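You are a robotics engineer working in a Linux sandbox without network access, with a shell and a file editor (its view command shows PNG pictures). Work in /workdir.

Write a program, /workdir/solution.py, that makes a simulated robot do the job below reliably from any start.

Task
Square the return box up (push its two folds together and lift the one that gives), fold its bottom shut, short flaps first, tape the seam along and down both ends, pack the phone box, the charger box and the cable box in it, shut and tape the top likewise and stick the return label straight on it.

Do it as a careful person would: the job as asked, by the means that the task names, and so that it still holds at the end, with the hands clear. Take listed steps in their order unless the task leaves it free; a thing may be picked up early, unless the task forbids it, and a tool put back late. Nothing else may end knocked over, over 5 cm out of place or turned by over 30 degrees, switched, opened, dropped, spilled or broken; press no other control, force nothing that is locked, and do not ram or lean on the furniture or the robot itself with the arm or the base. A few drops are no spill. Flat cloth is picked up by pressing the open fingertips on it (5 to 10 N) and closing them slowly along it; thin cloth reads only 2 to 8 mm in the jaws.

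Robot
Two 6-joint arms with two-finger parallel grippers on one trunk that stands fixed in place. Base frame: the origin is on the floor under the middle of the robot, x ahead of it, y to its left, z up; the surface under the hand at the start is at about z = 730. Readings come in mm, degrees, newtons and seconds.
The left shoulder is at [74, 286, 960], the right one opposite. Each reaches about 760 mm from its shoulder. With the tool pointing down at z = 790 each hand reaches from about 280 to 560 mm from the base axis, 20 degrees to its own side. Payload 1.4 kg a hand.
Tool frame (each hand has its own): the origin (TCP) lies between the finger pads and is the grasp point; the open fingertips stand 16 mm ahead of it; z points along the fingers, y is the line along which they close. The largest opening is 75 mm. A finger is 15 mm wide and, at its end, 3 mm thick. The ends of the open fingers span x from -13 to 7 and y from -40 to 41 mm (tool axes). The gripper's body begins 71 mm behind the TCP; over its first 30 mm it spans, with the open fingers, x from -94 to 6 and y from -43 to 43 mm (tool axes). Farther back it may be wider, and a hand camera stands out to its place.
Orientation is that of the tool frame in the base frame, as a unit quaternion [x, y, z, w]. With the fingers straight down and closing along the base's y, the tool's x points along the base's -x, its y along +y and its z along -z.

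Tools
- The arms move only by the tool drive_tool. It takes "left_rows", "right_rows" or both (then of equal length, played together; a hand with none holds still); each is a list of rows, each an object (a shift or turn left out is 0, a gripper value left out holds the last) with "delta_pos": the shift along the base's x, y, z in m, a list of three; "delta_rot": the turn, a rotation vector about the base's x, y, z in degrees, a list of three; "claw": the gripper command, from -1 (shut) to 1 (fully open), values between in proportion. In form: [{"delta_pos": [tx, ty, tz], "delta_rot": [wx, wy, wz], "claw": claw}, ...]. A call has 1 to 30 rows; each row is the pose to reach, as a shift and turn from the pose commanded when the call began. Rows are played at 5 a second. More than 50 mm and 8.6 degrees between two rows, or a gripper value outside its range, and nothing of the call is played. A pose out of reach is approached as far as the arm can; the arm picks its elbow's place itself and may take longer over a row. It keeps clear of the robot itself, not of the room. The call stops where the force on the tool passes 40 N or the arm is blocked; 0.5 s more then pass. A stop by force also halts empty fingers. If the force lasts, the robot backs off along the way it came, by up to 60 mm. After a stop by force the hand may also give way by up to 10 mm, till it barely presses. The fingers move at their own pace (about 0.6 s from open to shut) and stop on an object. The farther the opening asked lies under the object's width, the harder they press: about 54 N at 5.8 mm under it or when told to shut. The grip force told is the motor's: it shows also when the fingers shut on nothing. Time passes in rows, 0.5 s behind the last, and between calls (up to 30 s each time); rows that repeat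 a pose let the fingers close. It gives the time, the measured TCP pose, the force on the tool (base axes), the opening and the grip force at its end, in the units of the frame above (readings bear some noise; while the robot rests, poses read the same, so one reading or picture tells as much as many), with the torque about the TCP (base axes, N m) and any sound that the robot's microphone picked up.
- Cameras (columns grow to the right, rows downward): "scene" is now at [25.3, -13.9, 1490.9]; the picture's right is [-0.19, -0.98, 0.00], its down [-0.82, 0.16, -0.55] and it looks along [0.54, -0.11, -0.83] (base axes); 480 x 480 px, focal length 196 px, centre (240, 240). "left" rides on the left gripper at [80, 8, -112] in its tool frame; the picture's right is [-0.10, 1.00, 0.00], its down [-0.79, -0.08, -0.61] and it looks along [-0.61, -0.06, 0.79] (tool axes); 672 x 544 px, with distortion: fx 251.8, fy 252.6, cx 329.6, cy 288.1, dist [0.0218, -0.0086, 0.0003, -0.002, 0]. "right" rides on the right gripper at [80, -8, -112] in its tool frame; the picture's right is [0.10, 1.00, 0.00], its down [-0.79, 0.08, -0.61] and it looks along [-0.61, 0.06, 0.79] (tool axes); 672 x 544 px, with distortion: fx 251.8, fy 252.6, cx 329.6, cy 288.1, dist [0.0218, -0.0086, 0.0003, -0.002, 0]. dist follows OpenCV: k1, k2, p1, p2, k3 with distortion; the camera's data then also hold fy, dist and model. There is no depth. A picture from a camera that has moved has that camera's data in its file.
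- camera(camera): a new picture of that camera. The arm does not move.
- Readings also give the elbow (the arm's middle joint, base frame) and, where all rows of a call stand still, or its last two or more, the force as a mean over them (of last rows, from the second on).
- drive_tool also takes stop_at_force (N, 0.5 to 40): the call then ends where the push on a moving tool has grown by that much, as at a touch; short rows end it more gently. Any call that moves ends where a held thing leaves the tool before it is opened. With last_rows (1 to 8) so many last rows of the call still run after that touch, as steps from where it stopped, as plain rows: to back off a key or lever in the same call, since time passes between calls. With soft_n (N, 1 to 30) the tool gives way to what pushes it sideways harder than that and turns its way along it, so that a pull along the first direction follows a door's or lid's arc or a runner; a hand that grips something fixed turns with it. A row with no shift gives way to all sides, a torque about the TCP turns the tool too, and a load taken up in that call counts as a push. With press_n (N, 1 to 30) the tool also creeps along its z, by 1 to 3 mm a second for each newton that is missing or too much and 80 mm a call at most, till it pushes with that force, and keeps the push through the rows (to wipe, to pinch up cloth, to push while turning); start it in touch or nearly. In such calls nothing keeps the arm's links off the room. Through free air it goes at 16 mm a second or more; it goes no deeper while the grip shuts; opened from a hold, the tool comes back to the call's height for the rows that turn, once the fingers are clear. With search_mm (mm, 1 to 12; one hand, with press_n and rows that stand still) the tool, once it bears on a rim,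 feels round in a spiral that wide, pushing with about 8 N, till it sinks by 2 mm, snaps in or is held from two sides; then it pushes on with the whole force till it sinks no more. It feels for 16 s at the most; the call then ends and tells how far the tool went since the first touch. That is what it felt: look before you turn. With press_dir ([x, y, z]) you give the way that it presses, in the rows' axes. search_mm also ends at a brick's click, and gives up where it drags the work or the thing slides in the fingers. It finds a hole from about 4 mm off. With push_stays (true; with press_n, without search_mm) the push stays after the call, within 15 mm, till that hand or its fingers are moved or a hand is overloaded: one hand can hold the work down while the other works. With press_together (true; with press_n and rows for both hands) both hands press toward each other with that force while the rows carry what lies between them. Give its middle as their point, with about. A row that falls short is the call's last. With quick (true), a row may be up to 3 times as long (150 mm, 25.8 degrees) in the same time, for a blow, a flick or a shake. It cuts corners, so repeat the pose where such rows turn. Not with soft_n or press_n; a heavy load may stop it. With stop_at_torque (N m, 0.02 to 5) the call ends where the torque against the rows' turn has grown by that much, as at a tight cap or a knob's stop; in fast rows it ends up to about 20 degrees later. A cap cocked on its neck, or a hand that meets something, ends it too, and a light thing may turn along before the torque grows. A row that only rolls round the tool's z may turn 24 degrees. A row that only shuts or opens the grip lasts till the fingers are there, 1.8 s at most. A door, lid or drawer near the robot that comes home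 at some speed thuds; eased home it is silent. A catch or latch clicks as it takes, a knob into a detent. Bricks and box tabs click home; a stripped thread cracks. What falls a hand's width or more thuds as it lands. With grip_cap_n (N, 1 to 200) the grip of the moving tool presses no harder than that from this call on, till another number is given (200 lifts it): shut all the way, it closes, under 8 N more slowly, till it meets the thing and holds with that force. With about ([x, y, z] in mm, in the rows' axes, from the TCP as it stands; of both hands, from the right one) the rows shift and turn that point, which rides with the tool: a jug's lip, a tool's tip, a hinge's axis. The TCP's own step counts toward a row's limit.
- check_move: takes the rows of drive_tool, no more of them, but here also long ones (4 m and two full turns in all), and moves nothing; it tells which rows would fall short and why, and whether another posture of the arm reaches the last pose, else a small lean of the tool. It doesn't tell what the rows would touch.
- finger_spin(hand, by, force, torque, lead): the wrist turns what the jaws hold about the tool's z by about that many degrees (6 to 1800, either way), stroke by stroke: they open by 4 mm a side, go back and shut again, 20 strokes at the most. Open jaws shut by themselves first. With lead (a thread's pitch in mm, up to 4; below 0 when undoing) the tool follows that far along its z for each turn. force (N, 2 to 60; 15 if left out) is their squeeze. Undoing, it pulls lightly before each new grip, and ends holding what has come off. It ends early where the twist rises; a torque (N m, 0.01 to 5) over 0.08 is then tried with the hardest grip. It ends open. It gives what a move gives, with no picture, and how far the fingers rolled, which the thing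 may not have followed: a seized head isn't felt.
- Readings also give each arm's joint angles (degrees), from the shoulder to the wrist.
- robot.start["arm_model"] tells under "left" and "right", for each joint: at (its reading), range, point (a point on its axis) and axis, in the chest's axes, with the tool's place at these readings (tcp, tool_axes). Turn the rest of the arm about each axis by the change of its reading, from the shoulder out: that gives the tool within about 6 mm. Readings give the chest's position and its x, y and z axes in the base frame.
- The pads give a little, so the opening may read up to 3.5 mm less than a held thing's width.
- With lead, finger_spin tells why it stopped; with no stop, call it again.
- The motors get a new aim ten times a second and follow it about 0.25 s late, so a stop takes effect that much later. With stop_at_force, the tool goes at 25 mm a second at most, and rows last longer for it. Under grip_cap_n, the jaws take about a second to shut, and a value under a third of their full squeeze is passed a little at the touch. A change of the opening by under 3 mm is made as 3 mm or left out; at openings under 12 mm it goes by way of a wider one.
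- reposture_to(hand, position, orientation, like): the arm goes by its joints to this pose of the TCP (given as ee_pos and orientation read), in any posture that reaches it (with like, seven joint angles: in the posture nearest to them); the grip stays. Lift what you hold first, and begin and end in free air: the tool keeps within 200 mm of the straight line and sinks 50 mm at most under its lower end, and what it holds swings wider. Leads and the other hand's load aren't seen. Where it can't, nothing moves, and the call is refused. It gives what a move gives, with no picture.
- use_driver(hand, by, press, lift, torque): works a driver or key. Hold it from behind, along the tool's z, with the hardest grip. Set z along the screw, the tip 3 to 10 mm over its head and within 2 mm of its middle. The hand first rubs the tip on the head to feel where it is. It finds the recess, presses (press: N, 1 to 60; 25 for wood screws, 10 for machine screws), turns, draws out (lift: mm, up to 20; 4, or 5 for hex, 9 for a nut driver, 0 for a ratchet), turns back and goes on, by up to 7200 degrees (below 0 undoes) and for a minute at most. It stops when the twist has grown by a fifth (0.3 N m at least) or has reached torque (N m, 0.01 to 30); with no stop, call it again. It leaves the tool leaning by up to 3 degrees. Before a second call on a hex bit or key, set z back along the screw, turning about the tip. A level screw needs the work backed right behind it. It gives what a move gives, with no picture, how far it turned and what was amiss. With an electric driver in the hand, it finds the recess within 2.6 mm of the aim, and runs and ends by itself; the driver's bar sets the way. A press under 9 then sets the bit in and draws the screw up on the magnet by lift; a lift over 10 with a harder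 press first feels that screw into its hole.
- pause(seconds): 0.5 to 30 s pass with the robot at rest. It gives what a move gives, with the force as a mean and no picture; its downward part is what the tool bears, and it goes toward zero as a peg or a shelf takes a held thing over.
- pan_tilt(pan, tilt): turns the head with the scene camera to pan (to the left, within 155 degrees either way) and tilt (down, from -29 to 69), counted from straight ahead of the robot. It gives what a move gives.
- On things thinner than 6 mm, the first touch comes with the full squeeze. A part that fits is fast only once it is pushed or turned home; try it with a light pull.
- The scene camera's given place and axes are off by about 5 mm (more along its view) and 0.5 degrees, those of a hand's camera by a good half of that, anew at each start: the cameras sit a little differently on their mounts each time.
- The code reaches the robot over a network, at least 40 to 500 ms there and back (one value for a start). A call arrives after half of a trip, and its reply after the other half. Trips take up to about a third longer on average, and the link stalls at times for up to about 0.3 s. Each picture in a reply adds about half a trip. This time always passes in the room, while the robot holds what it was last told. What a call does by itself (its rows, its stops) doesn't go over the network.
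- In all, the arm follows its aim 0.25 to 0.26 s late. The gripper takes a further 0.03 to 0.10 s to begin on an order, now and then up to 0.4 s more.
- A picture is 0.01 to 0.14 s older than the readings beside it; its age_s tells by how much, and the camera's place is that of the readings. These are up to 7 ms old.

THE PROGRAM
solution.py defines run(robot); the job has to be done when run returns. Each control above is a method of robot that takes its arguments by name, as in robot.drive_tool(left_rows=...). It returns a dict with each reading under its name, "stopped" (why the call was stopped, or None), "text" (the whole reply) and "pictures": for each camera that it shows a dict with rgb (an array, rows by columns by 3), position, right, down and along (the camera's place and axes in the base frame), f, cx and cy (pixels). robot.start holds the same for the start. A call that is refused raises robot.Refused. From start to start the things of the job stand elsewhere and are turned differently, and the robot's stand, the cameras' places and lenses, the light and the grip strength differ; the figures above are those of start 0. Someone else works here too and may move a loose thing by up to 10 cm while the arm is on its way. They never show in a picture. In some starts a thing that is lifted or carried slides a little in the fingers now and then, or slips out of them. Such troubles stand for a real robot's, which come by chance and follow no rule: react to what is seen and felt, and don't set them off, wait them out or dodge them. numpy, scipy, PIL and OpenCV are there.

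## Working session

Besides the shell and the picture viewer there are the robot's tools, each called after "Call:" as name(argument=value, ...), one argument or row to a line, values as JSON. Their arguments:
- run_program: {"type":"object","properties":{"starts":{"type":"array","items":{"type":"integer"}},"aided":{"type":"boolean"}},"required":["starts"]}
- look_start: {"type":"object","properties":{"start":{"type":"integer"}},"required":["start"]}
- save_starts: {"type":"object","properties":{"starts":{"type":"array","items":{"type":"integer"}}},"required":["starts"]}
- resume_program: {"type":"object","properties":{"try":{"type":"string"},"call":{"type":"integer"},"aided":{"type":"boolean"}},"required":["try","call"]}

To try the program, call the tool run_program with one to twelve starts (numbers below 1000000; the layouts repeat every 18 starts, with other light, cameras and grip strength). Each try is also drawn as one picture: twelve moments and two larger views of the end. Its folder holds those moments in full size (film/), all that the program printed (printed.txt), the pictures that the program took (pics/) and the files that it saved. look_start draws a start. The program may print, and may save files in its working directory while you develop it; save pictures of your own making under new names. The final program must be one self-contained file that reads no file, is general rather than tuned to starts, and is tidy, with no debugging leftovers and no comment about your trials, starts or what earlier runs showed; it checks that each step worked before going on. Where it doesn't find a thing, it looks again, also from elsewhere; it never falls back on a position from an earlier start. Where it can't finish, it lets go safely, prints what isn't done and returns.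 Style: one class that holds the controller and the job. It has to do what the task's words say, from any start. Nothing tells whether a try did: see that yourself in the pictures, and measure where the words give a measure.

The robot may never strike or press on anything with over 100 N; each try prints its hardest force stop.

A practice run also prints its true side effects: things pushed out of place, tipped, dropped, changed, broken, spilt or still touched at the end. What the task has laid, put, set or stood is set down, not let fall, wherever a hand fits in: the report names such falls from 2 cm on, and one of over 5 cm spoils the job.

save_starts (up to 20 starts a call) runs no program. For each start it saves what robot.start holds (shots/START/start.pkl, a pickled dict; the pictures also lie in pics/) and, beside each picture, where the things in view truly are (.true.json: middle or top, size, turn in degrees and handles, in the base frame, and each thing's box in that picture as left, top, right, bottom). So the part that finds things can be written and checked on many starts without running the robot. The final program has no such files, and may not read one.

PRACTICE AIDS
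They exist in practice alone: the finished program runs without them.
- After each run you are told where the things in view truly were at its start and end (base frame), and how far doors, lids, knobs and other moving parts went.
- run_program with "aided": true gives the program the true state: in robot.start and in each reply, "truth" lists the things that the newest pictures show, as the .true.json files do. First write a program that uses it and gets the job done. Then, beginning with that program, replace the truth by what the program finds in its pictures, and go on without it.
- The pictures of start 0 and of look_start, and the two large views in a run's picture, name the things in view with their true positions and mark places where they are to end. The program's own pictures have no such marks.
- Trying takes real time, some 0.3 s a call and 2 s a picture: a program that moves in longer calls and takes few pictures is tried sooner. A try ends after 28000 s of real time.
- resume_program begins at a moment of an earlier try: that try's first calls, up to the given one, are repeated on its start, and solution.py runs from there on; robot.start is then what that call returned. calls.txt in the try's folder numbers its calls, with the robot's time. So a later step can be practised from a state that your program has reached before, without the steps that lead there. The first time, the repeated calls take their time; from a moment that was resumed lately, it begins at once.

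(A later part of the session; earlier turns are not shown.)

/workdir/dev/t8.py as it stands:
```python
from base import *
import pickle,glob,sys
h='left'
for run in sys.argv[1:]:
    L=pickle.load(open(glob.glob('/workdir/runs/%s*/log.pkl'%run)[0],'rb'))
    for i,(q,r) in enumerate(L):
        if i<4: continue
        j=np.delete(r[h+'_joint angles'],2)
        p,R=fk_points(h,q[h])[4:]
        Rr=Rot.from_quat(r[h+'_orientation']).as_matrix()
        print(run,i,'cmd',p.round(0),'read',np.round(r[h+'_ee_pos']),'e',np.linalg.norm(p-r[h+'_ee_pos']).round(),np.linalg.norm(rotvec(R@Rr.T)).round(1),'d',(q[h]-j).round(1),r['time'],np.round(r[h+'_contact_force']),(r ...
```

```bash
cd /workdir; cat dev/lib.py
```

```text
def flat(c):
    t = c.T["return box"]
    u = dirn(t["yaw"])
    m = np.array(t["centre"]) + 70 * u; m[2] = 730
    return m, u

def wait(c, s):
    c.now = c.robot.pause(seconds=s); c.calls += 1

def square(c, upto=125):
    m, u = flat(c)
    t = np.radians(56)
    RL = frame(-Z * np.cos(t) + u * np.sin(t), np.cross(u, Z))
    t = np.radians(48)
    RR = frame(-Z * np.cos(t) + Y * np.sin(t), -X)
    A, B, C = m - 165 * u, m + 25 * u + 4 * Z, m + 165 * u
    w = 6
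    low = TIP + [0, -w / 2 * np.sign(RR[2, 1]), 0]
    up = TIP + [0, (w / 2 + 2) * np.sign(RR[2, 1]), 0]
    c.play({"left": c.line(c.aim["left"], *at(A - 20 * u + 40 * Z, RL), -1, n=4), "right": c.line(c.aim["right"], *at(C + 25 * u + 40 * Z, RR, low), w / 37.5 - 1, n=4)})
    c.both(at(A - 15 * u + 6 * Z, RL), at(C + 20 * u + 7 * Z, RR, low), step=15)
    c.both(at(A - 4 * u + 5 * Z, RL), at(C + 9 * u + 6 * Z, RR, low), step=6)
    c.both(at(A - 4 * u + 2 * Z, RL), at(C + 9 * u + 2 * Z, RR, low), step=6); c.show("touch")
    c.loads = {"left": [(TIP, -6 * u + 3 * Z)], "right": [(TIP, 6 * u + 1 * Z)]}
    c.both(c.aim["left"], c.aim["right"], n=4)
    def push(a, F):
        p = B + 140 * (u * np.cos(np.radians(a)) + Z * np.sin(np.radians(a)))
        d = unit(p - A - 4 * Z)
        c.loads = {"left": [(TIP, -F * (d @ u) * u + 2.5 * Z)], "right": [(up, F * d)]}
        c.both(c.aim["left"], at(p, RR, up), step=10, n=3)
    for a, F in ((12, 10), (15, 14), (30, 12), (50, 7), (70, 5), (90, 4), (108, 4)):
        push(a, F)
        if a == 30:
            c.state("a%d" % a)
            if c.T["left wall"]["now"] < 10: return False
    arc = lambda a: at(B + 140 * (u * np.cos(np.radians(a)) + Z * np.sin(np.radians(a))), RR, up)
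    c.loads = {"left": [], "right": [(up, 8 * Z)]}
    c.both(c.aim["left"], arc(110), n=4)
    c.go("left", c.aim["left"][0] - 100 * u + 10 * Z); c.by("left", -60 * u + 120 * Z)
    c.state("alone")
    for a, F in ((125, 6), (upto, 4), (125, 2), (105, 1), (95, 0)):
        c.loads["right"] = [(up, F * Z)]
        c.go("right", *arc(a), step=10, n=3)
        if a == upto: c.state("a%d" % a)
    c.by("right", 60 * u + 40 * Z, step=10)
    c.state("free")
    return True

def boxpose(c, tag="", cam="scene"):
    """centre and axes (u left->right, v bottom->top, w front->back) from a new picture's truth"""
    old, c.T = c.T, {}
    c.snap(cam)
    T = c.T; c.T = {**old, **T}
    names = [n for n in LOCAL if n in T and "centre" in T[n]]
    if len(names) < 3:
        print(tag, "box not seen", names); return c.mem.get("box", (np.array([420, 0, 804.0]), np.array([-Y, X, Z]).T))
    A = np.array([LOCAL[n] for n in names], float); B = np.array([T[n]["pivot" if "flap" in n else "centre"] for n in names], float)
    while True:
        K = Rot.align_vectors(B - B.mean(0), A - A.mean(0))[0].as_matrix()
        m = B.mean(0) - K @ A.mean(0)
        e = np.linalg.norm(A @ K.T + m - B, axis=1)
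        if e.max() < 14 or len(A) < 5: break
        A, B = np.delete(A, e.argmax(), 0), np.delete(B, e.argmax(), 0)
    g = lambda n: "%d" % round(T[n]["now"]) if n in T else "?"
    print(tag, "#%d" % c.calls, m.round(0), "u az %.0f el %.0f v %s" % (np.degrees(np.arctan2(K[1, 0], K[0, 0])), np.degrees(np.arcsin(K[2, 0])), K[:, 1].round(2)), "walls", g("left wall"), g("back wall"), g("right wall"),
          "bot lrfb", *[g(s + " bottom flap") for s in ("left", "right", "front", "back")], "top", *[g(s + " top flap") for s in ("left", "right", "front", "back")])
    c.mem["box"] = m, K
    return m, K

def level(m, K):
    u = unit(K[:, 0] * [1, 1, 0])
    return np.r_[m[:2], 804.0], np.column_stack([u, np.cross(Z, u), Z])

def turnflat(c, goal, u2):
    m, u = flat(c)
    P = lambda m, u, z: [at(m + s * 110 * u + z * Z, frame(-Z - 0.2 * s * -Y + 0.15 * X, -X)) for h, s in zip(HANDS, (-1, 1))]
    a, b = P(m, u, 60)
    c.play({"left": c.arc("left", c.aim["left"], *a, -1), "right": c.arc("right", c.aim["right"], *b, -1)})
    c.both(*P(m, u, 12), step=15)
    c.loads = {h: [(TIP, 4 * Z)] for h in HANDS}
    c.both(*P(m, u, 11), n=4)
    c.both(*P(goal, u2, 11), step=8)
    c.loads = {h: [] for h in HANDS}
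    c.both(*P(goal, u2, 70))
    c.state("turned")

def clampflip(c, m, u, to, u2=None, F=4, w=35, tau=24, d0=40, deg=90, lift=None, half=96):
    """squeeze the end walls at m (u from the left hand to the right) and turn by deg, near side up"""
    pt = np.array([-12.0, 0, 16])
    u2 = u if u2 is None else u2
    def hands(p, u, d, gap):
        t = np.radians(tau + max(0, gap - 25) * .5)
        dev = np.cos(np.radians(d)) * np.cross(Z, u) - np.sin(np.radians(d)) * Z
        return [at(p + s * (half + gap) * u, frame(-s * u * np.cos(t) + dev * np.sin(t), dev), pt) for s in (-1, 1)]
    L, R = hands(m + 70 * Z, u, 80, 60)
    c.play({"left": c.arc("left", c.aim["left"], *L, w / 37.5 - 1), "right": c.arc("right", c.aim["right"], *R, w / 37.5 - 1)})
    c.both(*hands(m, u, d0, 20), step=25)
    c.both(*hands(m, u, d0, 5), step=8); c.show("near", point=pt)
    c.loads = {"left": [(pt, -F * u)], "right": [(pt, F * u)]}
    c.both(*hands(m, u, d0, 0), n=4); c.show("held", point=pt)
    boxpose(c, "held")
    top = (m + to) / 2; top[2] = lift or 730 + 148
    c.loads = {"left": [(pt, -F * u - .65 * Z)], "right": [(pt, F * u - .65 * Z)]}
    c.both(*hands(np.r_[m[:2], m[2] + 30], u, d0, 0), step=8); c.show("up", point=pt); boxpose(c, "up")
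    for dz in (45, 60, 75):
        c.both(*hands(np.r_[m[:2], m[2] + dz], u, d0, 0), step=4); c.show("z%d" % dz, point=pt); boxpose(c)
    top = np.r_[m[:2], m[2] + 75]
    for k in (.08, .16, .3, .5, .7):
        c.both(*hands(top, u, d0 + deg * k, 0), step=5, turn=2, about=pt); c.show("k%.2f" % k, point=pt); boxpose(c)
    c.both(*hands(top, u2, d0 + deg * .9, 0), step=15, about=pt); c.show("turned", point=pt); boxpose(c, "turned")
    c.both(*hands(to, u2, d0 + deg, 0), step=8, about=pt); c.show("down", point=pt)
    c.loads = {h: [] for h in HANDS}
    c.both(*hands(to, u2, d0 + deg, 2), n=4)
    c.both(*hands(to, u2, d0 + deg, 25), step=10)
    c.both(*hands(to + 30 * Z, u2, 80, 60))
    return boxpose(c, "flipped")

def tipup(c, m, K, to, yaw=0, h="right", t0=38, verbose=True, deep=116, skew=0):
    """pinch the upper near flap and tip the tube over its far edge"""
    u, v = K[:, 0], K[:, 1]
    def tool(t, v):
        t = np.radians(t)
        return frame(np.cos(t) * v - np.sin(t) * Z, np.cross(v, Z) * (1 if h == "right" else -1)) @ rot(Y, -skew)
    def hold(a):
        s = a / 90
        Ka = rot(Z, yaw * s) @ rot(-u, a) @ K
        ma = m + (np.r_[to, 0] - m) * s
        ma[2] = 730 + 116 * np.sin(np.radians(a)) + 74 * np.cos(np.radians(a))
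        return ma + Ka @ [0, -104, 72], tool(np.clip(a, t0, 80), rot(Z, yaw * s) @ v)
    R = tool(t0, v)
    upw = R[:, 1] * np.sign(R[2, 1])
    edge = m + K @ [0, -116, 70]
    p = edge + 12 * R[:, 2] + 16 * upw
    c.swing(h, p - 45 * R[:, 2] + 10 * Z, R, 0.5)
    c.go(h, p, step=15); c.show("in", [h], np.zeros(3))
    if verbose: boxpose(c, "in")
    P = m + K @ [0, -104, 72] + [15, 0, 60]
    c.play({h: [(p + (P - p) * k / 8, R, 0.5 - 1.5 * k / 8) for k in range(1, 9)] + [(P, R, -1)] * 2}, grip_cap_n=40); c.show("grip", [h], np.zeros(3))
    if verbose: boxpose(c, "held")
    c.loads[h] = [(np.array([0, 0, 50.0]), -1.3 * Z)]
    c.go(h, P + [20, 0, 55 if deep > 100 else 25], tool(t0 + 10, v), step=12)
    if verbose: boxpose(c, "hang")
    v2 = rot(Z, yaw) @ v
    foot = np.r_[to, 730] - 72 * v2
    rad, end = np.hypot(144, 104 + deep), np.degrees(np.arctan2(144, 104 + deep))
    arc = lambda a, dz=0: foot + rad * (np.sin(np.radians(a)) * v2 + np.cos(np.radians(a)) * Z) + dz * Z
    c.go(h, arc(6, 15), tool(78, v2), step=15, turn=4)
    if verbose: boxpose(c, "over")
    for a in np.linspace(6, end, 4):
        c.loads[h] = [(np.array([0, 0, 50.0]), -0.6 * Z)]
        c.go(h, arc(a), tool(80, v2), step=10)
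        if verbose: boxpose(c, "a%d" % a)
    c.loads[h] = []
    c.grip(h, -0.3)
    c.go(h, c.aim[h][0] + 45 * Z - 10 * v2, tool(68, v2))
    c.go(h, c.aim[h][0] + [0, -150, 30]); c.park(h)
    return boxpose(c, "stood")

def standing(c, tag="box"):
    """middle, direction of the long walls (to the right), of the short walls (away) and the rim's height"""
    m, K = boxpose(c, tag)
    T = c.T
    ax = lambda *ns: next(np.array(T[n]["axis"]) * [1, 1, 0] for n in ns if n in T)
    e = "bottom" if K[2, 1] < 0 else "top"
    u = unit(ax("back %s flap" % e, "front %s flap" % e)); w = unit(ax("right %s flap" % e, "left %s flap" % e))
    u, w = u * -np.sign(u[1]), w * np.sign(w[0])
    m = np.mean([T["%s %s flap" % (s, e)]["pivot"] for s in ("left", "right")], axis=0)
    if type(c.robot).__name__ == "Fake" and "expect_u" in c.mem: return c.mem["expect"], c.mem["expect_u"], np.cross(Z, c.mem["expect_u"])
    return m, u, w

def shorts(c, m, u, w, angles, rho=52, tilt=(45, 15), first=0):
    n = np.cross(w, Z)
    def hands(a, out=0):
        a = np.radians(a)
        P = []
        for s in (-1, 1):
            t = np.radians(tilt[s > 0])
            R = frame(-Z * np.cos(t) - s * n * np.sin(t), -w)
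            d, nn = -s * n * np.sin(a) + Z * np.cos(a), s * n * np.cos(a) + Z * np.sin(a)
            P.append(at(m + s * 95 * u - 38 * w + rho * d + (6 + out) * nn, R))
        return P
    L, R = hands(0, 30)
    c.play({"left": c.arc("left", c.aim["left"], *L, -1), "right": c.arc("right", c.aim["right"], *R, -1)})
    a0 = first
    c.both(*hands(first, 3), step=10)
    for a, hold in angles:
        if hold < 0:
            a0 = a
            c.both(*hands(a, 3), step=15); boxpose(c, "back to %d" % a); continue
        rows = [hands(k) for k in np.arange(a0, a + (.1 if a > a0 else -.1), 5 if a > a0 else -5)]
        c.play({h: [r[i] + (None,) for r in rows] for i, h in enumerate(HANDS)})
        if hold: wait(c, hold)
        c.show("a%d" % a, ["right"]); boxpose(c, "a%d" % a)
        a0 = a
    return hands

def flipped(t): return frame(-Z, X) @ rot(Y, t)
def default(t): return frame(-Z, -X) @ rot(Y, -t)
GRIP, ROLLER, GCOM = np.array([-48, -17, -4.]), np.array([140.5, -49.5, 0]), np.array([10, -5, 0.])

def gunpose(c):
    t = c.T["red tape gun"]
    if type(c.robot).__name__ == "Fake" and "gunexpect" in c.mem: return c.mem["gunexpect"]
    return np.array(t["centre"], float), rot(Z, t["yaw"])

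def turngun(c, to, yaw, hold=default(20)):
    h = "right"
    g, G = gunpose(c)
    p, R = g + G @ GRIP, G @ hold
    c.swing(h, p + 90 * Z, R, 0.6)
    c.go(h, p, step=25)
    c.grip(h, -1, grip_cap_n=200)
    c.loads[h] = [(hold.T @ (GCOM - GRIP), -5.0 * Z)]
    c.go(h, p + 25 * Z, step=10, n=4)
    R = rot(Z, yaw) @ hold
    q = np.r_[to, p[2]]
    c.go(h, q + 25 * Z, R, turn=6)
    c.go(h, q + 2 * Z, step=10)
    c.loads[h] = []
    c.go(h, q, n=4)
    c.grip(h, 0.6)
    c.mem["gunexpect"] = q - rot(Z, yaw) @ GRIP, rot(Z, yaw)
    c.go(h, q + 110 * Z)

def takegun(c, t=15):
    h = "right"
    g, G = gunpose(c)
    p, R = g + G @ GRIP, G @ flipped(t)
    c.swing(h, p + 100 * Z, R, 0.6)
    c.go(h, p, step=25)
    c.grip(h, -1, grip_cap_n=200)
    p1, R1 = c.pose(h)
    c.mem["gun"] = R1.T @ (g - p1), R1.T @ G
    c.loads[h] = [(gpoint(c, GCOM), -5.0 * Z)]
    c.go(h, p + 200 * Z, step=20)

def gpoint(c, a):
    return c.mem["gun"][0] + c.mem["gun"][1] @ a

def gunat(c, pos, th, d=Y):
    gz = np.cross(Z, d)
    gx = -(Z * np.cos(np.radians(th)) + d * np.sin(np.radians(th)))
    R = np.column_stack([gx, np.cross(gz, gx), gz]) @ c.mem["gun"][1].T
    return np.asarray(pos, float) - R @ gpoint(c, ROLLER), R

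def gunshow(c, tag, d=Y):
    p, R = c.pose("right")
    G = R @ c.mem["gun"][1]
    print(tag, "roller", (p + R @ gpoint(c, ROLLER)).round(0), "th %.1f side %.1f" % (np.degrees(np.arctan2(-G[:, 0] @ d, -G[2, 0])), np.degrees(np.arcsin(G[2, 2]))),
          "F", (c.felt("right", gpoint(c, ROLLER))).round(1), "w", c.now["right_gripper_width"])

def guntruth(c):
    p, R = c.pose("right")
    t = c.T["red tape gun"]
    print("  gun off", (np.array(t["centre"]) - p - R @ gpoint(c, np.zeros(3))).round(0), "handle off", (np.array(t["handles"][0]) - p - R @ gpoint(c, np.array([-93, -16, 0.]))).round(0), [k for k in c.T if "tape" in k and "gun" not in k])

def holdpose(m, u, w, s=-60, dz=2, tilt=42):
    t = np.radians(tilt)
    return at(m + s * u + (8 + dz) * Z, frame(u * np.sin(t) - Z * np.cos(t), -u), np.array([3., 0, 16]))

def pinchturn(c, m, u, w, k, upto=72, beta=25, rho=54, F=3):
    """the left hand pinches a long flap (k: -1 near, 1 far) at its left end and turns it in"""
    def hand(a, back=0):
        a, b = np.radians([a, beta])
        d = -k * w * np.sin(a) + Z * np.cos(a)
        R = frame(u * np.cos(b) - d * np.sin(b), -d)
        return m + 4 * Z + k * 72 * w - 86 * u + rho * d - back * R[:, 2], R
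    h = "left"
    c.swing(h, *hand(0, 55), 0.2)
    c.go(h, *hand(0), step=20)
    c.grip(h, -1, 5, grip_cap_n=40)
    c.loads[h] = [(np.zeros(3), F * Z)]
    for a0, a1 in ((0, 30), (30, upto + 8)):
        c.play({h: [hand(a) + (None,) for a in np.linspace(a0, a1, 9)[1:]]}); c.show("a%d" % a1, [h]); boxpose(c)
    wait(c, 3)
    c.loads[h] = []
    c.play({h: [hand(a) + (None,) for a in np.linspace(upto + 8, 42, 6)[1:]]})
    c.grip(h, -0.5, 2)
    c.go(h, *hand(42, 55))

def holdshorts(c, m, u, w, dz):
    R = frame(-Z + 0.45 * w, -w)
    return at(m + 30 * w + dz * Z, R)

def roll(c, m, u, a, z, th, F=(0, 0), **kw):
    """roller to a along the travel and z over the top, with the force F on it (along the travel, up)"""
    d = -u
    top = m + 6 * Z
    c.loads["right"] = [(gpoint(c, GCOM), -5.0 * Z), (gpoint(c, ROLLER), F[0] * d + F[1] * Z)]
    kw.setdefault("step", 10)
    return c.go("right", *gunat(c, top + a * d + z * Z, th, d), about=gpoint(c, ROLLER), **kw)

def rshow(c, m, u, tag):
    p, R = c.pose("right")
    G = R @ c.mem["gun"][1]
    r = p + R @ gpoint(c, ROLLER) - m - 6 * Z
    W = ik("right", *c.read("right")) - ik("right", *c.cmd["right"]) - c.defl("right", ik("right", p, R), p, R, [(gpoint(c, GCOM), -5.0 * Z)])
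    q = ik("right", p, R)
    J = np.array([torque("right", q, p + R @ gpoint(c, ROLLER), e) for e in (-u, Z, np.cross(u, Z))]).T
    k = 1 / np.array([.5, .7, .7, .07, .07, .07])
    F = np.linalg.lstsq(J * k[:, None], np.radians(W) * STIFF * k, rcond=None)[0]
    print(tag, "a %.0f z %.0f side %.0f th %.0f" % (-r @ u, r[2], r @ np.cross(u, Z), np.degrees(np.arctan2(G[:, 0] @ u, -G[2, 0]))), "F", F.round(1), "w", c.now["right_gripper_width"])

def peek(c, h, cam, target, claw=1):
    best = max(((margin(h, *c.look_pose(h, np.array(cam, float), target, rot(np.array(target) - cam, r) @ Z, off)) - .1 * abs(r), r, off) for r in range(-90, 91, 15) for off in (-15, -5, 5, 15, 25)))
    c.swing(h, *c.look_pose(h, np.array(cam, float), target, rot(np.array(target) - cam, best[1]) @ Z, best[2]), claw)

def holdlongs(c, m, u, w, F=18):
    c.by("left", -30 * u + 70 * Z)
    c.swing("left", *holdpose(m, u, w, s=-80, dz=85), 1)
    c.go("left", *holdpose(m, u, w, dz=60), step=20)
    c.go("left", *holdpose(m, u, w, dz=35), step=10)
    P = c.line(c.aim["left"], *holdpose(m, u, w), n=9)
    c.play({"left": [P[i][:2] + (1 - .85 * i / 8, [(TIP, 8 * (i + 1) / 9 * Z)]) for i in range(9)] + [P[-1][:2] + (k, [(TIP, f * Z)]) for k, f in ((.05, 9), (-.05, 10), (-.15, F))]})
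    c.show("hold", ["left"]); print("  dp", np.linalg.norm(c.read("left")[0] - c.cmd["left"][0]))

def longs2(c, m, u, w, beta=25, rho=54):
    def hand(a, back=0):
        a, b = np.radians([a, beta])
        d = w * np.sin(a) + Z * np.cos(a)
        R = frame(u * np.cos(b) - d * np.sin(b), -d)
        return m + 4 * Z - 72 * w - 86 * u + rho * d - back * R[:, 2], R
    def far(a, out=0):
        R = frame(-Z + 0.6 * w, -w)
        out += 26 * np.tan(np.radians(max(0, 31 - a)))
        a = np.radians(a)
        d, n = -w * np.sin(a) + Z * np.cos(a), w * np.cos(a) + Z * np.sin(a)
        return at(m + 4 * Z + 72 * w + 15 * u + 44 * d + (3 + out) * n, R, np.array([6., 0, 16]))
    h = "left"
    c.swing(h, *hand(0, 55), 0.2)
    c.go(h, *hand(0), step=20)
    c.grip(h, -1, 5, grip_cap_n=40)
    c.loads[h] = [(np.zeros(3), 3 * Z)]
    c.play({h: [hand(a) + (None,) for a in np.linspace(0, 80, 17)[1:]]}); c.show("near", [h]); boxpose(c)
    c.loads["right"] = []
    c.go("right", *holdshorts(c, m, u, w, 100), step=25)
    p, R = far(0, 14)
    c.go("right", p + 50 * Z, R, -1)
    c.go("right", p, step=25)
    c.play({"right": [far(a) + (None, [(TIP, 5 * min(1, a / 20) * (w * np.cos(np.radians(a)) + Z * np.sin(np.radians(a))))]) for a in np.linspace(0, 85, 18)]}); c.show("far"); boxpose(c)
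    wait(c, 3)
    c.loads = {"left": [], "right": []}
    c.play({h: [hand(a) + (None,) for a in np.linspace(76, 42, 6)[1:]], "right": c.line(c.aim["right"], c.aim["right"][0] + 70 * Z, n=5)})
    c.grip(h, -0.5, 2)
    c.go(h, *hand(42, 55))

LOCAL = {"return box": (0, 0, -72), "back wall": (0, 0, 72), "left wall": (-97, 0, 0), "right wall": (97, 0, 0)}
for _e, _s in (("bottom", -1), ("top", 1)):
    LOCAL.update({"front %s flap" % _e: (0, 46 * _s, -72), "back %s flap" % _e: (0, 46 * _s, 72), "left %s flap" % _e: (-97, 42 * _s, 0), "right %s flap" % _e: (97, 42 * _s, 0)})


def shorts2(c, m, u, w, rho=57, N=4.3, end="bottom"):
    v = np.cross(Z, u)
    fake = type(c.robot).__name__ == "Fake"
    def hand(s, a, out=0, side=-47, rho=rho, N=0, shift=0, lean=0.15):
        t = np.radians(np.interp(a, (15, 70), (80, 50)))
        a = np.radians(a)
        R = frame(u * np.sin(t) - Z * np.cos(t), -v) if s < 0 else frame(-Z + (0.45 if shift else lean) * v, -v)
        d, nn = -s * u * np.sin(a) + Z * np.cos(a), s * u * np.cos(a) + Z * np.sin(a)
        return at(m + (s * 95 - shift) * u + side * v + rho * d + (5 + out) * nn, R) + (1 if shift else -1, [(TIP, N * nn)])
    def fold(h, s, spans, **k):
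        for a0, a1 in spans:
            A = np.arange(a0, a1 + 1, 5)
            o = HANDS[h == "left"]
            c.play({h: [hand(s, a, N=np.interp(a, (0, 25, 40, 65, 95), (0, 5, 6, 6, N)), **k) for a in A],
                    o: [c.aim[o] + (None, [(np.zeros(3), -s * u * np.interp(a, (0, 20, 45, 75), (0, 3.4, 3, 0)))]) for a in A]})
            c.show("a%d" % a1); boxpose(c)
    near = m - 72 * w
    m = near + 72 * v
    R = frame(-Z + 1.0 * u, -u)
    p = near - 45 * u + 58 * Z
    P = hand(1, 0, 22, lean=0.45)
    if c.T["right %s flap" % end]["now"] < 30:
        c.play({"left": c.arc("left", c.aim["left"], p - 60 * R[:, 2] + 25 * Z, R, 0.2), "right": c.arc("right", c.aim["right"], P[0] + 50 * Z + 10 * u, P[1], -1)})
        c.go("left", p, step=20)
        c.grip("left", -1, 5, grip_cap_n=200)
        if c.now["left_gripper_width"] < 0.3 and not fake: return
        c.go("right", *hand(1, 0, 18)[:2], step=20)
        fold("right", 1, ((0, 50), (55, 105)))
        c.play({"right": [hand(1, a) for a in (100, 85, 70, 55)]})
        c.go("right", *hand(1, 0, -20, lean=0.35, rho=100)[:2])
        c.grip("left", 0, 3)
        c.by("left", -60 * R[:, 2] + 25 * Z)
        if not fake: m, u, w = standing(c)
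        if c.T["right %s flap" % end]["now"] < 30 and not fake: return
    c.mark("one")
    near = m - 72 * w
    v = np.cross(Z, u)
    m = near + 72 * v
    R = frame(-Z + 0.3 * u, -u)
    p = near + 45 * u + 58 * Z
    P = hand(-1, 0, 25)
    c.play({"left": c.line(c.aim["left"], P[0] + 50 * Z, P[1], -1), "right": c.line(c.aim["right"], p + 60 * Z, R, 0.2)})
    c.both(P[:2], (p, R), step=20)
    c.grip("right", -1, 5)
    fold("left", -1, ((0, 25), (30, 50), (55, 100)), side=-50)
    c.play({"left": [hand(-1, 100, rho=r, N=N * rho / r) for r in (50, 44, 38)]})
    c.grip("right", 0, 3)
    c.by("right", 55 * Z)
    if not fake: m, u, w = standing(c)
    v = np.cross(Z, u)
    P = hand(1, 30, 10, 30, shift=38)
    c.go("right", P[0] + 45 * Z, P[1], 1)
    c.play({"right": [hand(1, a, side=30, shift=38, N=N * np.interp(a, (50, 100), (0, .8))) for a in np.arange(35, 101, 5)]})
    c.loads["left"] = []; c.loads["right"] = [(TIP, 1.6 * N * Z)]
    c.both((c.aim["left"][0] - 60 * u + 70 * Z, c.aim["left"][1]), holdshorts(c, m, u, w, -2), step=15); c.show("held", ["right"]); boxpose(c, "held")

def longs2(c, m, u, w, k, to=None, az=None, beta=18, rho=54, between=None):
    """pinch-turn one long flap, then drag the box by it"""
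    def hand(a, back=0, m=m, u=u):
        w = np.cross(Z, u)
        a, b = np.radians([a, beta])
        d = -k * w * np.sin(a) + Z * np.cos(a)
        R = frame(u * np.cos(b) - d * np.sin(b), -d)
        return m + 4 * Z + k * 72 * w - 89 * u + rho * d - back * R[:, 2], R
    h = "left"
    c.loads[h] = []
    c.swing(h, *hand(0, 55), 0.2)
    c.go(h, *hand(0), step=20)
    c.grip(h, -1, 5, grip_cap_n=200)
    c.loads[h] = [(np.zeros(3), 3 * Z)]
    c.play({h: [hand(a) + (None,) for a in np.linspace(0, 76, 17)[1:]]}); c.show("turned", [h]); boxpose(c)
    if between: between()
    else: wait(c, 3)
    c.loads[h] = []
    c.play({h: [hand(a) + (None,) for a in np.linspace(76, 42, 6)[1:]]})
    m2, u2 = (np.r_[to, m[2]], dirn(az)) if to else (m, u)
    c.go(h, *hand(42, 0, m2, u2), step=10, turn=3)
    c.grip(h, -0.4, 2)
    c.go(h, *hand(42, 55, m2, u2))
    c.mem["expect"] = m2; c.mem["expect_u"] = u2

def tape(c, m, u, w, part):
    if part == 0:
        roll(c, m, u, -135, -55, -20, step=25)
        roll(c, m, u, -113, -57, -20, step=5); rshow(c, m, u, "touch")
        roll(c, m, u, -112, -57, -20, (-4.5, 0), n=6); rshow(c, m, u, "press")
        roll(c, m, u, -112, -30, -20, (-4.5, -2)); rshow(c, m, u, "up")
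        roll(c, m, u, -112, 0, -20, (-4.5, -2)); rshow(c, m, u, "up"); boxpose(c)
        roll(c, m, u, -106, 15, -20, (-2, -2), n=3)
        roll(c, m, u, -85, 16, -20, (0, 0), n=3); rshow(c, m, u, "corner")
        roll(c, m, u, -75, 13, -15, (0, 5), n=3); rshow(c, m, u, "down")
        roll(c, m, u, -40, 13, -10, (0, 6))
        roll(c, m, u, 0, 13, -5, (0, 7)); rshow(c, m, u, "top"); boxpose(c)
    if part == 1:
        c.loads["left"] = []
        c.grip("left", None, 6)
        c.by("left", -30 * u + 30 * Z)
        taz = np.degrees(np.arctan2(u[1], u[0])) - 40
        R = frame(dirn(taz) * np.sin(np.radians(55)) - Z * np.cos(np.radians(55)), -dirn(taz)) @ rot(Z, -30)
        p = m + 6 * Z - 40 * u + 52 * w
        c.go("left", *at(p + 35 * Z - 20 * u, R), -1)
        c.go("left", *at(p + 4 * Z, R), step=10)
        for F in (5, 9):
            c.play({"left": [at(p, R) + (None, [(TIP, F * Z)])]})
        c.show("hold2", ["left"]); boxpose(c)
        roll(c, m, u, 45, 13, 15, (0, 6))
        roll(c, m, u, 85, 13, 35, (0, 5)); rshow(c, m, u, "top"); boxpose(c)
    if part == 2:
        roll(c, m, u, 100, 13, 37, (0, 2), n=3); rshow(c, m, u, "edge")
        roll(c, m, u, 112, 4, 37, (0, 0), n=3); rshow(c, m, u, "round")
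        c.play({"left": [c.aim["left"] + (None, [(TIP, 11 * Z + 2 * u)])]})
        roll(c, m, u, 111, -14, 42, (3, 0), n=3); rshow(c, m, u, "round")
        roll(c, m, u, 110, -20, 46, (6.5, 0), n=3); rshow(c, m, u, "wall"); boxpose(c)
        roll(c, m, u, 110, -40, 50, (6.5, 0), step=6); rshow(c, m, u, "wall")
        roll(c, m, u, 110, -62, 50, (6.5, 0), step=6); rshow(c, m, u, "wall"); boxpose(c)
        for th in (44, 38, 32):
            roll(c, m, u, 110, -62, th, (6.5, 0), turn=3); rshow(c, m, u, "cut")
            if "snap" in c.now.get("heard", ""): break
        roll(c, m, u, 135, -55, 32, n=4)
        roll(c, m, u, 125, 50, 15); boxpose(c)

def putgun(c, g, G):
    h = "right"
    R = G @ c.mem["gun"][1].T
    p = g - R @ c.mem["gun"][0]
    c.loads[h] = [(gpoint(c, GCOM), -5.0 * Z)]
    c.swing(h, p + 200 * Z, R)
    c.go(h, p + 25 * Z, step=25)
    c.go(h, p + 2 * Z, step=8)
    c.loads[h] = []
    c.go(h, p, n=4)
    c.grip(h, 0.6)
    c.go(h, p + 110 * Z)

def pivot(c, m, u, w, to, az, F=5.0):
    """hang the bottom-up box between two fingertips so that it swings onto its far wall"""
    def hands(p, u, gap, load=0, bear=0):
        w = np.cross(Z, u)
        t = np.radians(74)
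        RL = frame(u * np.sin(t) - Z * np.cos(t), -u)
        RR = frame(unit(w - Z) - 0.7 * u, -w - Z + 0.15 * u)
        a, b = np.array([-11., 0, 16]), np.array([-3., 37.5 * np.sign(RR[:, 1] @ u), 16])
        return {"left": at(p - (99 + gap) * u, RL, a) + (-1, [(a, -load * u - bear * Z)]),
                "right": at(p + (99 + gap) * u - 1.2 * max(0, gap - 8) * unit(w - Z), RR, b) + (1, [(b, load * u - bear * Z)])}
    def run(rows):
        c.play({h: [r[h] for r in rows] for h in HANDS})
    p0 = np.r_[(m - 55 * w)[:2], 832]
    H = hands(p0 + 60 * Z, u, 55)
    c.play({h: c.arc(h, c.aim[h], *H[h][:3]) for h in HANDS})
    run([hands(p0 + z * Z, u, g) for z, g in ((40, 45), (20, 35), (0, 25), (0, 15), (0, 8), (0, 2))])
    c.show("near")
    run([hands(p0, u, 0, F * k / 6) for k in range(1, 7)]); c.show("held"); boxpose(c, "held")
    p1, u1 = np.r_[to, 730 + 130], dirn(az)
    def stage(k, z):
        p = p0 + (p1 - p0) * k; p[2] = z
        return hands(p, unit(u + (u1 - u) * k), 0, F, 0.65)
    path = lambda k: stage(k, np.interp(k, (0, .25, .5, .75, 1), (832, 872, 899, 912, 909)))
    for k0 in (0, .25, .5, .75):
        run([path(k) for k in np.linspace(k0, k0 + .25, 5)[1:]]); c.show("k%.2f" % k0); boxpose(c)
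    for z0, z1 in ((909, 880), (880, 858)):
        run([stage(1, z) for z in np.linspace(z0, z1, 5)[1:]]); boxpose(c)
    run([hands(p1, u1, 0, F * k / 4) for k in (3, 2, 1, 0)] + [hands(p1, u1, 15), hands(p1 + 30 * Z, u1, 30), hands(p1 + 70 * Z, u1, 45)])
    return boxpose(c, "lying")


def pack(c, name, m, u, w):
    h = "left"
    t = c.T[name]
    k, pitch, off, a, b, floor = {"phone box": (0, 16, 24, 0, 0, 738), "charger box": (1, 0, 16, -29, -10, 768), "cable box": (1, 0, 22, 29, -5, 768)}[name]
    size = t["size"]
    def tool(x): return frame(-Z, x) @ rot(Y, pitch)
    def hand(p, x, z): return np.r_[(p + off * x)[:2], z + size[2] - 14 + 16 * np.cos(np.radians(pitch))], tool(x)
    p0 = np.array(t["centre"], float)
    x0 = max((s * dirn(t["yaw"]) for s in (1, -1)), key=lambda x: min(margin(h, *hand(p0, x, z)) for z in (730, 830)))
    p1 = m + a * u + b * w
    x1 = -w if k else max((u, -u), key=lambda x: min(margin(h, *hand(p1, x, z)) for z in (740, 910)))
    c.swing(h, *hand(p0, x0, 905), 1)
    c.go(h, *hand(p0, x0, 770))
    c.go(h, *hand(p0, x0, 730), step=20)
    c.grip(h, -1, 6, grip_cap_n=20); c.show(name, [h])
    c.go(h, *hand(p0, x0, 905))
    c.loads[h] = [(np.array([-off, 0, 0.]), -(2 if k == 0 else .8) * Z)]
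    mid = unit(x0 + x1)
    c.swing(h, *hand(p1, x1, 912)); c.show("over", [h]); c.snap(h)
    c.go(h, *hand(p1, x1, floor + 40), step=20); c.snap(h)
    c.go(h, *hand(p1, x1, floor + 3), step=10); c.show("in", [h])
    c.loads[h] = []
    c.grip(h, (size[1] + 8) / 37.5 - 1, 3)
    c.go(h, *hand(p1, x1, 905), step=25)
    c.snap(h)
    mm, K = boxpose(c, "packed")
    q = np.array(c.T[name]["centre"]) - np.r_[mm[:2], 738]
    print(name, "at", (np.array([u, w, Z]) @ q).round(0), c.T[name]["yaw"], c.T[name].get("tilt"))

def dragbox(c, m, u, to, az):
    h = "left"
    def hand(m, u):
        return m - 80 * np.cross(Z, u) - 45 * u + 58 * Z, frame(-Z + 0.9 * u + 0.2 * np.cross(Z, u), -u)
    p, R = hand(m, u)
    c.swing(h, p - 60 * R[:, 2] + 50 * Z, R, 0.2)
    c.go(h, p - 50 * R[:, 2] + 10 * Z)
    c.go(h, p, step=20)
    c.grip(h, -1, 5, grip_cap_n=200); c.show("pinch", [h])
    m2, u2 = np.r_[to, m[2]], dirn(az)
    c.play({h: [hand(m + (m2 - m) * k, unit(u + (u2 - u) * k)) + (None,) for k in np.linspace(0, 1, 20)]})
    c.grip(h, 0, 3)
    p, R = hand(m2, u2)
    c.go(h, p - 60 * R[:, 2] + 25 * Z)
    c.mem["expect"] = m2; c.mem["expect_u"] = u2

def shove(c, m, u, to, az):
    h = "right"
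    def hand(m, u, z):
        return at(m + (6 + z) * Z, frame(-Z + 0.15 * X, -np.cross(Z, u)))
    c.swing(h, *hand(m, u, 60), 1)
    c.go(h, *hand(m, u, 4), step=20)
    c.loads[h] = [(TIP, 4 * Z)]
    c.go(h, *hand(m, u, 0), n=4)
    m2, u2 = np.r_[to, m[2]], dirn(az)
    c.loads[h] = [(TIP, 4 * Z - 2 * unit(m2 - m))]
    c.go(h, *hand(m2, u2, 0), step=10)
    c.loads[h] = []
    c.go(h, *hand(m2, u2, 0), n=3)
    c.go(h, *hand(m2, u2, 80))
    c.mem["expect"] = m2; c.mem["expect_u"] = u2

def labeltool(d, pitch, side=1):
    z = d * np.cos(np.radians(pitch)) - Z * np.sin(np.radians(pitch))
    return frame(z, side * np.cross(Z, d))

def labelshow(c, tag):
    t = c.T["return label"]
    p, R = c.pose("left")
    print(tag, {k: v for k, v in t.items() if k not in ("name", "box")}, "in tool", (R.T @ (np.array(t["centre"]) - p)).round(0), "w", c.now["left_gripper_width"], "F", c.felt("left").round(1))
```

```bash
cd /workdir; cat dev/ctl2.py | head -170
```

```text
import pickle
OFFS = {7: {"left": [-0.86, 0.79, -2.13, 2.96, -1.07, -1.13], "right": [-0.38, -0.22, -0.5, 0.79, -0.41, -0.2]},
        6: {"left": [0.98, 1.17, -1.16, 1.09, 2.32, 0.89], "right": [-0.71, 1.89, -2.24, 3.15, 0.55, 0.77]}}
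TIP = np.array([-3.0, 0, 16])


def fk(h, q):
    return fk_points(h, q)[4:]


def blend(a, b, t):
    return a[0] + (b[0] - a[0]) * t, Rot.from_rotvec(np.radians(rotvec(b[1] @ a[1].T)) * t).as_matrix() @ a[1]


def at(p, R, point=TIP):
    return np.asarray(p, float) - R @ point, R


def dirn(az, el=0.0):
    az, el = np.radians([az, el])
    return np.array([np.cos(az) * np.cos(el), np.sin(az) * np.cos(el), np.sin(el)])


class Ctl:
    def __init__(self, robot, start=7, resume=None):
        self.robot = robot
        self.now = robot.start
        self.off = {h: np.array(OFFS[start][h]) for h in HANDS}
        self.T = {}
        self.log = []
        self.mem = {}
        self.calls = 0
        self.bias = {h: np.zeros(6) for h in HANDS}
        self.loads = {h: [] for h in HANDS}
        self.had = {h: [] for h in HANDS}
        self.marks = {}
        if resume:
            self.__dict__.update(pickle.load(open("/workdir/runs/%s/marks.pkl" % resume[0], "rb"))[resume[1]])
            if type(robot).__name__ == "Fake":
                robot.fake(self)
        else:
            self.cmd = {h: (self.read(h)[0], DOWN) for h in HANDS}
            self.aim = {h: self.pose(h) for h in HANDS}
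            self.note(robot.start)

    def mark(self, name):
        import copy
        self.marks[name] = copy.deepcopy({k: getattr(self, k) for k in ("now", "T", "mem", "calls", "bias", "loads", "had", "cmd", "aim")})
        print("MARK", name, "call", self.calls)

    def dump(self):
        pickle.dump(self.log, open("log.pkl", "wb"))
        pickle.dump(self.marks, open("marks.pkl", "wb"))

    def defl(self, h, q, p, R, loads):
        return np.degrees(sum((torque(h, q, p + R @ a, np.asarray(F, float)) for a, F in loads), np.zeros(6)) / STIFF)

    def settle(self, h, n=2, gain=1.0):
        for _ in range(n):
            self.bias[h] = self.bias[h] + gain * (ik(h, *self.aim[h]) - ik(h, *self.pose(h)))
            self.play({h: [self.aim[h] + (None,)] * 2})

    def note(self, r):
        for t in r.get("truth", []):
            self.T[t["name"].replace("return box ", "")] = t

    def read(self, h):
        return np.array(self.now[h + "_ee_pos"], float), Rot.from_quat(self.now[h + "_orientation"]).as_matrix()

    def pose(self, h):
        return fk(h, ik(h, *self.read(h)) + self.off[h])

    def force(self, h):
        return np.array(self.now[h + "_contact_force"], float)

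    def felt(self, h, point=TIP):
        """force on the point, from the joints' give"""
        q = ik(h, *self.read(h)); p, R = self.read(h)
        dq = np.radians(q - ik(h, *self.cmd[h]))
        J = np.array([torque(h, q, p + R @ point, e) for e in np.eye(3)]).T
        w = 1 / np.array([.5, .7, .7, .07, .07, .07])
        return np.linalg.lstsq(J * w[:, None], dq * STIFF * w, rcond=None)[0]

    def play(self, paths, **kw):
        n = max(len(v) for v in paths.values())
        paths = {h: v + [v[-1]] * (n - len(v)) for h, v in paths.items()}
        conv = {}
        for h, v in paths.items():
            conv[h] = []
            for k, row in enumerate(v):
                p, R, c = row[:3]
                q = ik(h, p, R)
                if q is None or margin(h, p, R) < -1:
                    raise RuntimeError("out of reach %s %s %s" % (h, p, q))
                t = min(1.0, (k + 1) / min(n, 4))
                d = self.defl(h, q, p, R, row[3]) if len(row) > 3 else t * self.defl(h, q, p, R, self.loads[h]) + (1 - t) * self.defl(h, q, p, R, self.had[h])
                conv[h].append(fk(h, q - self.off[h] + self.bias[h] - d) + (c,))
            if len(v[-1]) > 3:
                self.loads[h] = v[-1][3]
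            self.had[h] = list(self.loads[h])
        fine = {h: [] for h in conv}
        for k in range(n):
            prev = {h: v[k - 1] if k else self.cmd[h] for h, v in conv.items()}
            m = int(max(max(np.linalg.norm(v[k][0] - prev[h][0]) / 48, np.linalg.norm(rotvec(v[k][1] @ prev[h][1].T)) / 8.3) for h, v in conv.items())) + 1
            for h, v in conv.items():
                fine[h] += [blend(prev[h], v[k], (j + 1) / m) + (v[k][2],) for j in range(m)]
        for i in range(0, len(fine[h]), 30):
            args = {}
            for h, v in fine.items():
                p0, R0 = self.cmd[h]
                rows = []
                for p, R, c in v[i:i + 30]:
                    row = {"delta_pos": ((p - p0) / 1000).tolist(), "delta_rot": rotvec(R @ R0.T).tolist()}
                    if c is not None:
                        row["claw"] = float(c)
                    rows.append(row)
                args[h + "_rows"] = rows
            self.now = self.robot.drive_tool(**args, **kw)
            self.calls += 1
            for h, v in fine.items():
                self.cmd[h] = v[i:i + 30][-1][:2]
            self.log.append(({h: ik(h, *self.cmd[h]) for h in HANDS}, {k: v for k, v in self.now.items() if k not in ("pictures", "truth")}))
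            extra = [l for l in self.now["text"].split("\n") if l.split(":")[0] not in self.now]
            if extra:
                print("TEXT", extra)
            for k in self.now:
                if "sound" in k or "heard" in k or "out of reach" in k:
                    print(k, self.now[k])
            if self.now["stopped"]:
                for h in HANDS:
                    self.cmd[h] = self.read(h)
                    self.aim[h] = self.pose(h)
                    self.loads[h] = []; self.had[h] = []
                raise RuntimeError("STOPPED " + self.now["stopped"])
        for h in paths:
            self.aim[h] = paths[h][-1][:2]
            if np.linalg.norm(self.read(h)[0] - self.cmd[h][0]) > 22 and np.linalg.norm(self.force(h)) < 4 and not self.loads[h]:
                raise RuntimeError("fell short %s at %s wanted %s" % (h, self.read(h)[0], self.cmd[h][0]))
        return True

    def line(self, start, p, R=None, claw=None, step=40.0, turn=7.0, n=1, about=np.zeros(3)):
        p0, R0 = start[:2]
        p = np.asarray(p, float)
        R = R0 if R is None else R
        w = rotvec(R @ R0.T)
        n = max(n, int(np.ceil(max(np.linalg.norm(p - p0) / step, np.linalg.norm(w) / turn))))
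        a0, a1 = p0 + R0 @ about, p + R @ about
        out = []
        for k in range(1, n + 1):
            Rk = Rot.from_rotvec(np.radians(w) * k / n).as_matrix() @ R0
            out.append((a0 + (a1 - a0) * k / n - Rk @ about, Rk, claw))
        return out

    def arc(self, h, start, p, R, claw=None, step=42.0):
        q0, q1 = ik(h, *start[:2]), ik(h, p, R)
        if q1 is None:
            raise RuntimeError("out of reach %s %s" % (h, p))
        n = 1
        while True:
            P = [fk(h, q0 + (q1 - q0) * k / n) for k in range(n + 1)]
            if all(np.linalg.norm(a[0] - b[0]) < step and np.linalg.norm(rotvec(a[1] @ b[1].T)) < 7.5 for a, b in zip(P, P[1:])):
                return [x + (claw,) for x in P[1:]]
            n += 1

    def go(self, h, p, R=None, claw=None, step=40.0, turn=7.0, n=1, about=np.zeros(3), **kw):
        return self.play({h: self.line(self.aim[h], p, R, claw, step, turn, n, about)}, **kw)

    def by(self, h, d, **kw):
        return self.go(h, self.aim[h][0] + d, **kw)
```

```bash
cd /workdir; cat t/off.py t/fake.py t/mont.py; cat t/t8.py; cat dev/lv.py
```

```text
import glob,time,pickle,sys
from data import log,truth
from mont import *
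exec(''.join(open(f).read() for f in sorted(glob.glob('/workdir/src/[a-z]_*.py')) if 't_kin' not in f))
np.set_printoptions(suppress=True,linewidth=200,precision=2)
TRUE=pickle.load(open('/workdir/tmp/truth.pkl','rb'))
class Replay:
    def __init__(s,L): s.start=L[0]['now']
    def camera(s,camera): return dict(pictures={camera:s.pic})
def views_of(p,L,idx):
    out=[]
    for i in idx:
        p.now=L[i]['now']; p.robot.pic=L[i]['pic']; out.append(p.picture(L[i]['camera']))
    return out
def overlay(p,view,names):
    im=view.rgb.clip(0,255).astype(np.uint8); im[np.isnan(view.tones[...,0])]//=2
    k=3 if view.camera=='scene' else 1
    im=scale(im,k) if k>1 else im
    for n in names:
        m=p.marks(n,view,3 if k>1 else 6)
        for u,o in zip(project(view,p.eye(view),m.points),m.outer): cv2.circle(im,tuple(((u+.5)*k).astype(int).tolist()),1,(0,255,0) if o else (255,255,0),-1)
    return im[300:1050,300:1300] if k>1 else np.ascontiguousarray(im[::-1,::-1])
def put(p,t):
    for n in ('phone','charger','cable','label','gun','leaflet'):
        if n in t: p.things[n]=t[n].astype(float).copy()
    p.things['box']=np.r_[t['box'],2,0,0,0,0.]
# kinematic stand-in: readings equal commands
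import sys, pickle, runpy, os, io, contextlib, traceback, time
exec(open('/workdir/src/a_geo.py').read())
class Fake:
    class Refused(Exception): pass
    def __init__(s,start):
        s.start=pickle.load(open(f'/workdir/shots/{start}/start.pkl','rb')); s.now=dict(s.start); s.now['truth']=[]; s.n=0; s.rows=0; s.now['stopped']=None
    def drive_tool(s,**k):
        s.now=dict(s.now); s.n+=1
        for h in HANDS:
            rows=k.get(h+'_rows')
            if rows:
                assert len(rows)<=30
                last=(np.zeros(3),np.eye(3))
                for r in rows:
                    cur=(np.array(r['delta_pos'])*1000,turned(r['delta_rot']))
                    assert np.linalg.norm(cur[0]-last[0])<50 and np.linalg.norm(turn_of(cur[1]@last[1].T))<8.6,(h,cur,last)
                    last=cur
                s.now[h+'_ee_pos']=np.array(s.now[h+'_ee_pos'])+cur[0]
                R=cur[1]@Rotation.from_quat(s.now[h+'_orientation']).as_matrix()
                s.now[h+'_orientation']=Rotation.from_matrix(R).as_quat()
                s.now[h+'_joint angles']=np.insert(joints_for(h,s.now[h+'_ee_pos'],R),2,0)
                s.now[h+'_gripper_width']=37.5*(1+r['claw'])
        s.rows+=max(len(k.get(h+'_rows') or []) for h in HANDS)
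        return s.now
    def reposture_to(s,**k): return s.now
    def camera(s,camera): return dict(s.now,pictures=s.start['pictures'])
    def pause(s,seconds): return s.now
    def pan_tilt(s,**k): return s.now
if __name__=='__main__':
    os.chdir('/workdir/tmp'); f=Fake(int(sys.argv[1])); t=time.time()
    runpy.run_path('/workdir/solution.py')['run'](f)
    print('calls',f.n,'rows',f.rows,'cpu',time.time()-t)
import sys,pickle,cv2,numpy as np
from PIL import Image
def montage(ims,W=1530,f='/workdir/tmp/a.png'):
    x=y=h=w=0;P=[]
    for im in ims:
        if x+im.shape[1]>W: x=0;y+=h;h=0
        P.append((x,y)); x+=im.shape[1]; h=max(h,im.shape[0]); w=max(w,x)
    o=np.zeros((y+h,w,3),np.uint8)
    for im,(x,y) in zip(ims,P): o[y:y+im.shape[0],x:x+im.shape[1]]=im if im.ndim==3 else im[...,None]
    Image.fromarray(o).save(f)
def scale(im,k): return cv2.resize(im,None,fx=k,fy=k,interpolation=cv2.INTER_AREA if k<1 else cv2.INTER_CUBIC)
exec(open('off.py').read())
TRUE[10]['gun']=np.array([556,-660,-3.])
for s in range(18):
    L=log(s); p=Packer(Replay(L)); put(p,TRUE[s]); o=[]
    for n,size in ITEMS.items():
        st=p.things[n]; best=None; obs=p.obstacles(but=[n])+TRUNK+[TABLE_TOP]
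        for h in HANDS:
          for sg,pitch,lean,off in itertools.product((0,180),range(-60,41,10),(0,-8,8,-16,16,-24,24),(0,-15,15)):
            cost=abs(lean)*2+abs(pitch)/5+abs(off)/5+(30 if h=='right' else 0)
            if best and cost>=best[0]: continue
            x=heading(st[2]+sg); R=turned(lean*x)@frame(-Z,x)@turned(pitch*Y); P=np.r_[st[:2],730+size[2]-19]+off*x
            q=np.array([joints_for(h,*pose_of(Spot(P+dz*Z,R))) for dz in(0,50)])
            if joint_room(q).min()<7: continue
            g=gap(arm_balls(h,q,hand_balls(min(75,size[1]+22))),obs).min()
            if g>3: best=(cost,h[0],pitch,lean,off,int(g))
        o.append('%s %s'%(n[:3],best and best[1:]))
    st=p.things['gun']; G=turned(st[2]*Z); P=np.r_[st[:2],759]+G@[-48,-17,-4]
    o.append('gun t %s'%[t for t in range(0,60,5) if min(joint_room(joints_for('right',P+dz*Z,G@frame(-Z,-X)@turned(-t*Y))) for dz in(0,60))>8][:1])
    print(s,*o)
#!/usr/bin/env python3
# lv.py [run] spec...   spec: cam:index[,index..][:crop l,t,r,b][:scale]
import sys,glob
from PIL import Image, ImageDraw
a=sys.argv[1:]
d=sorted(glob.glob('/workdir/runs/*'))[-1]
if ':' not in a[0]: d=glob.glob('/workdir/runs/'+a.pop(0)+'*')[0]
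ims=[]
for s in a:
    s=s.split(':'); F=[f for f in sorted(glob.glob(d+'/pics/*_'+s[0]+'.png'))]
    idx=range(len(F)) if s[1]=='all' else [int(i) for i in s[1].split(',')]
    for i in idx:
        im=Image.open(F[i]).convert('RGB')
        if s[0]!='scene': im=im.rotate(180)
        if len(s)>2 and s[2]: im=im.crop(tuple(map(int,s[2].split(','))))
        elif s[0]=='scene': im=im.crop((170,120,410,330))
        k=float(s[3]) if len(s)>3 else (2 if s[0]=='scene' else .75)
        im=im.resize((int(im.width*k),int(im.height*k)),Image.LANCZOS)
        ImageDraw.Draw(im).text((3,3),F[i].split('/')[-1],fill=(255,255,0)); ims.append(im)
x=y=h=W=0;P=[]
for im in ims:
    if x+im.width>1530: x=0;y+=h;h=0
    P.append((x,y)); x+=im.width; h=max(h,im.height); W=max(W,x)
o=Image.new('RGB',(W,y+h))
for im,p in zip(ims,P): o.paste(im,p)
o.save('/workdir/tmp/a.png'); print(d,o.size)
```

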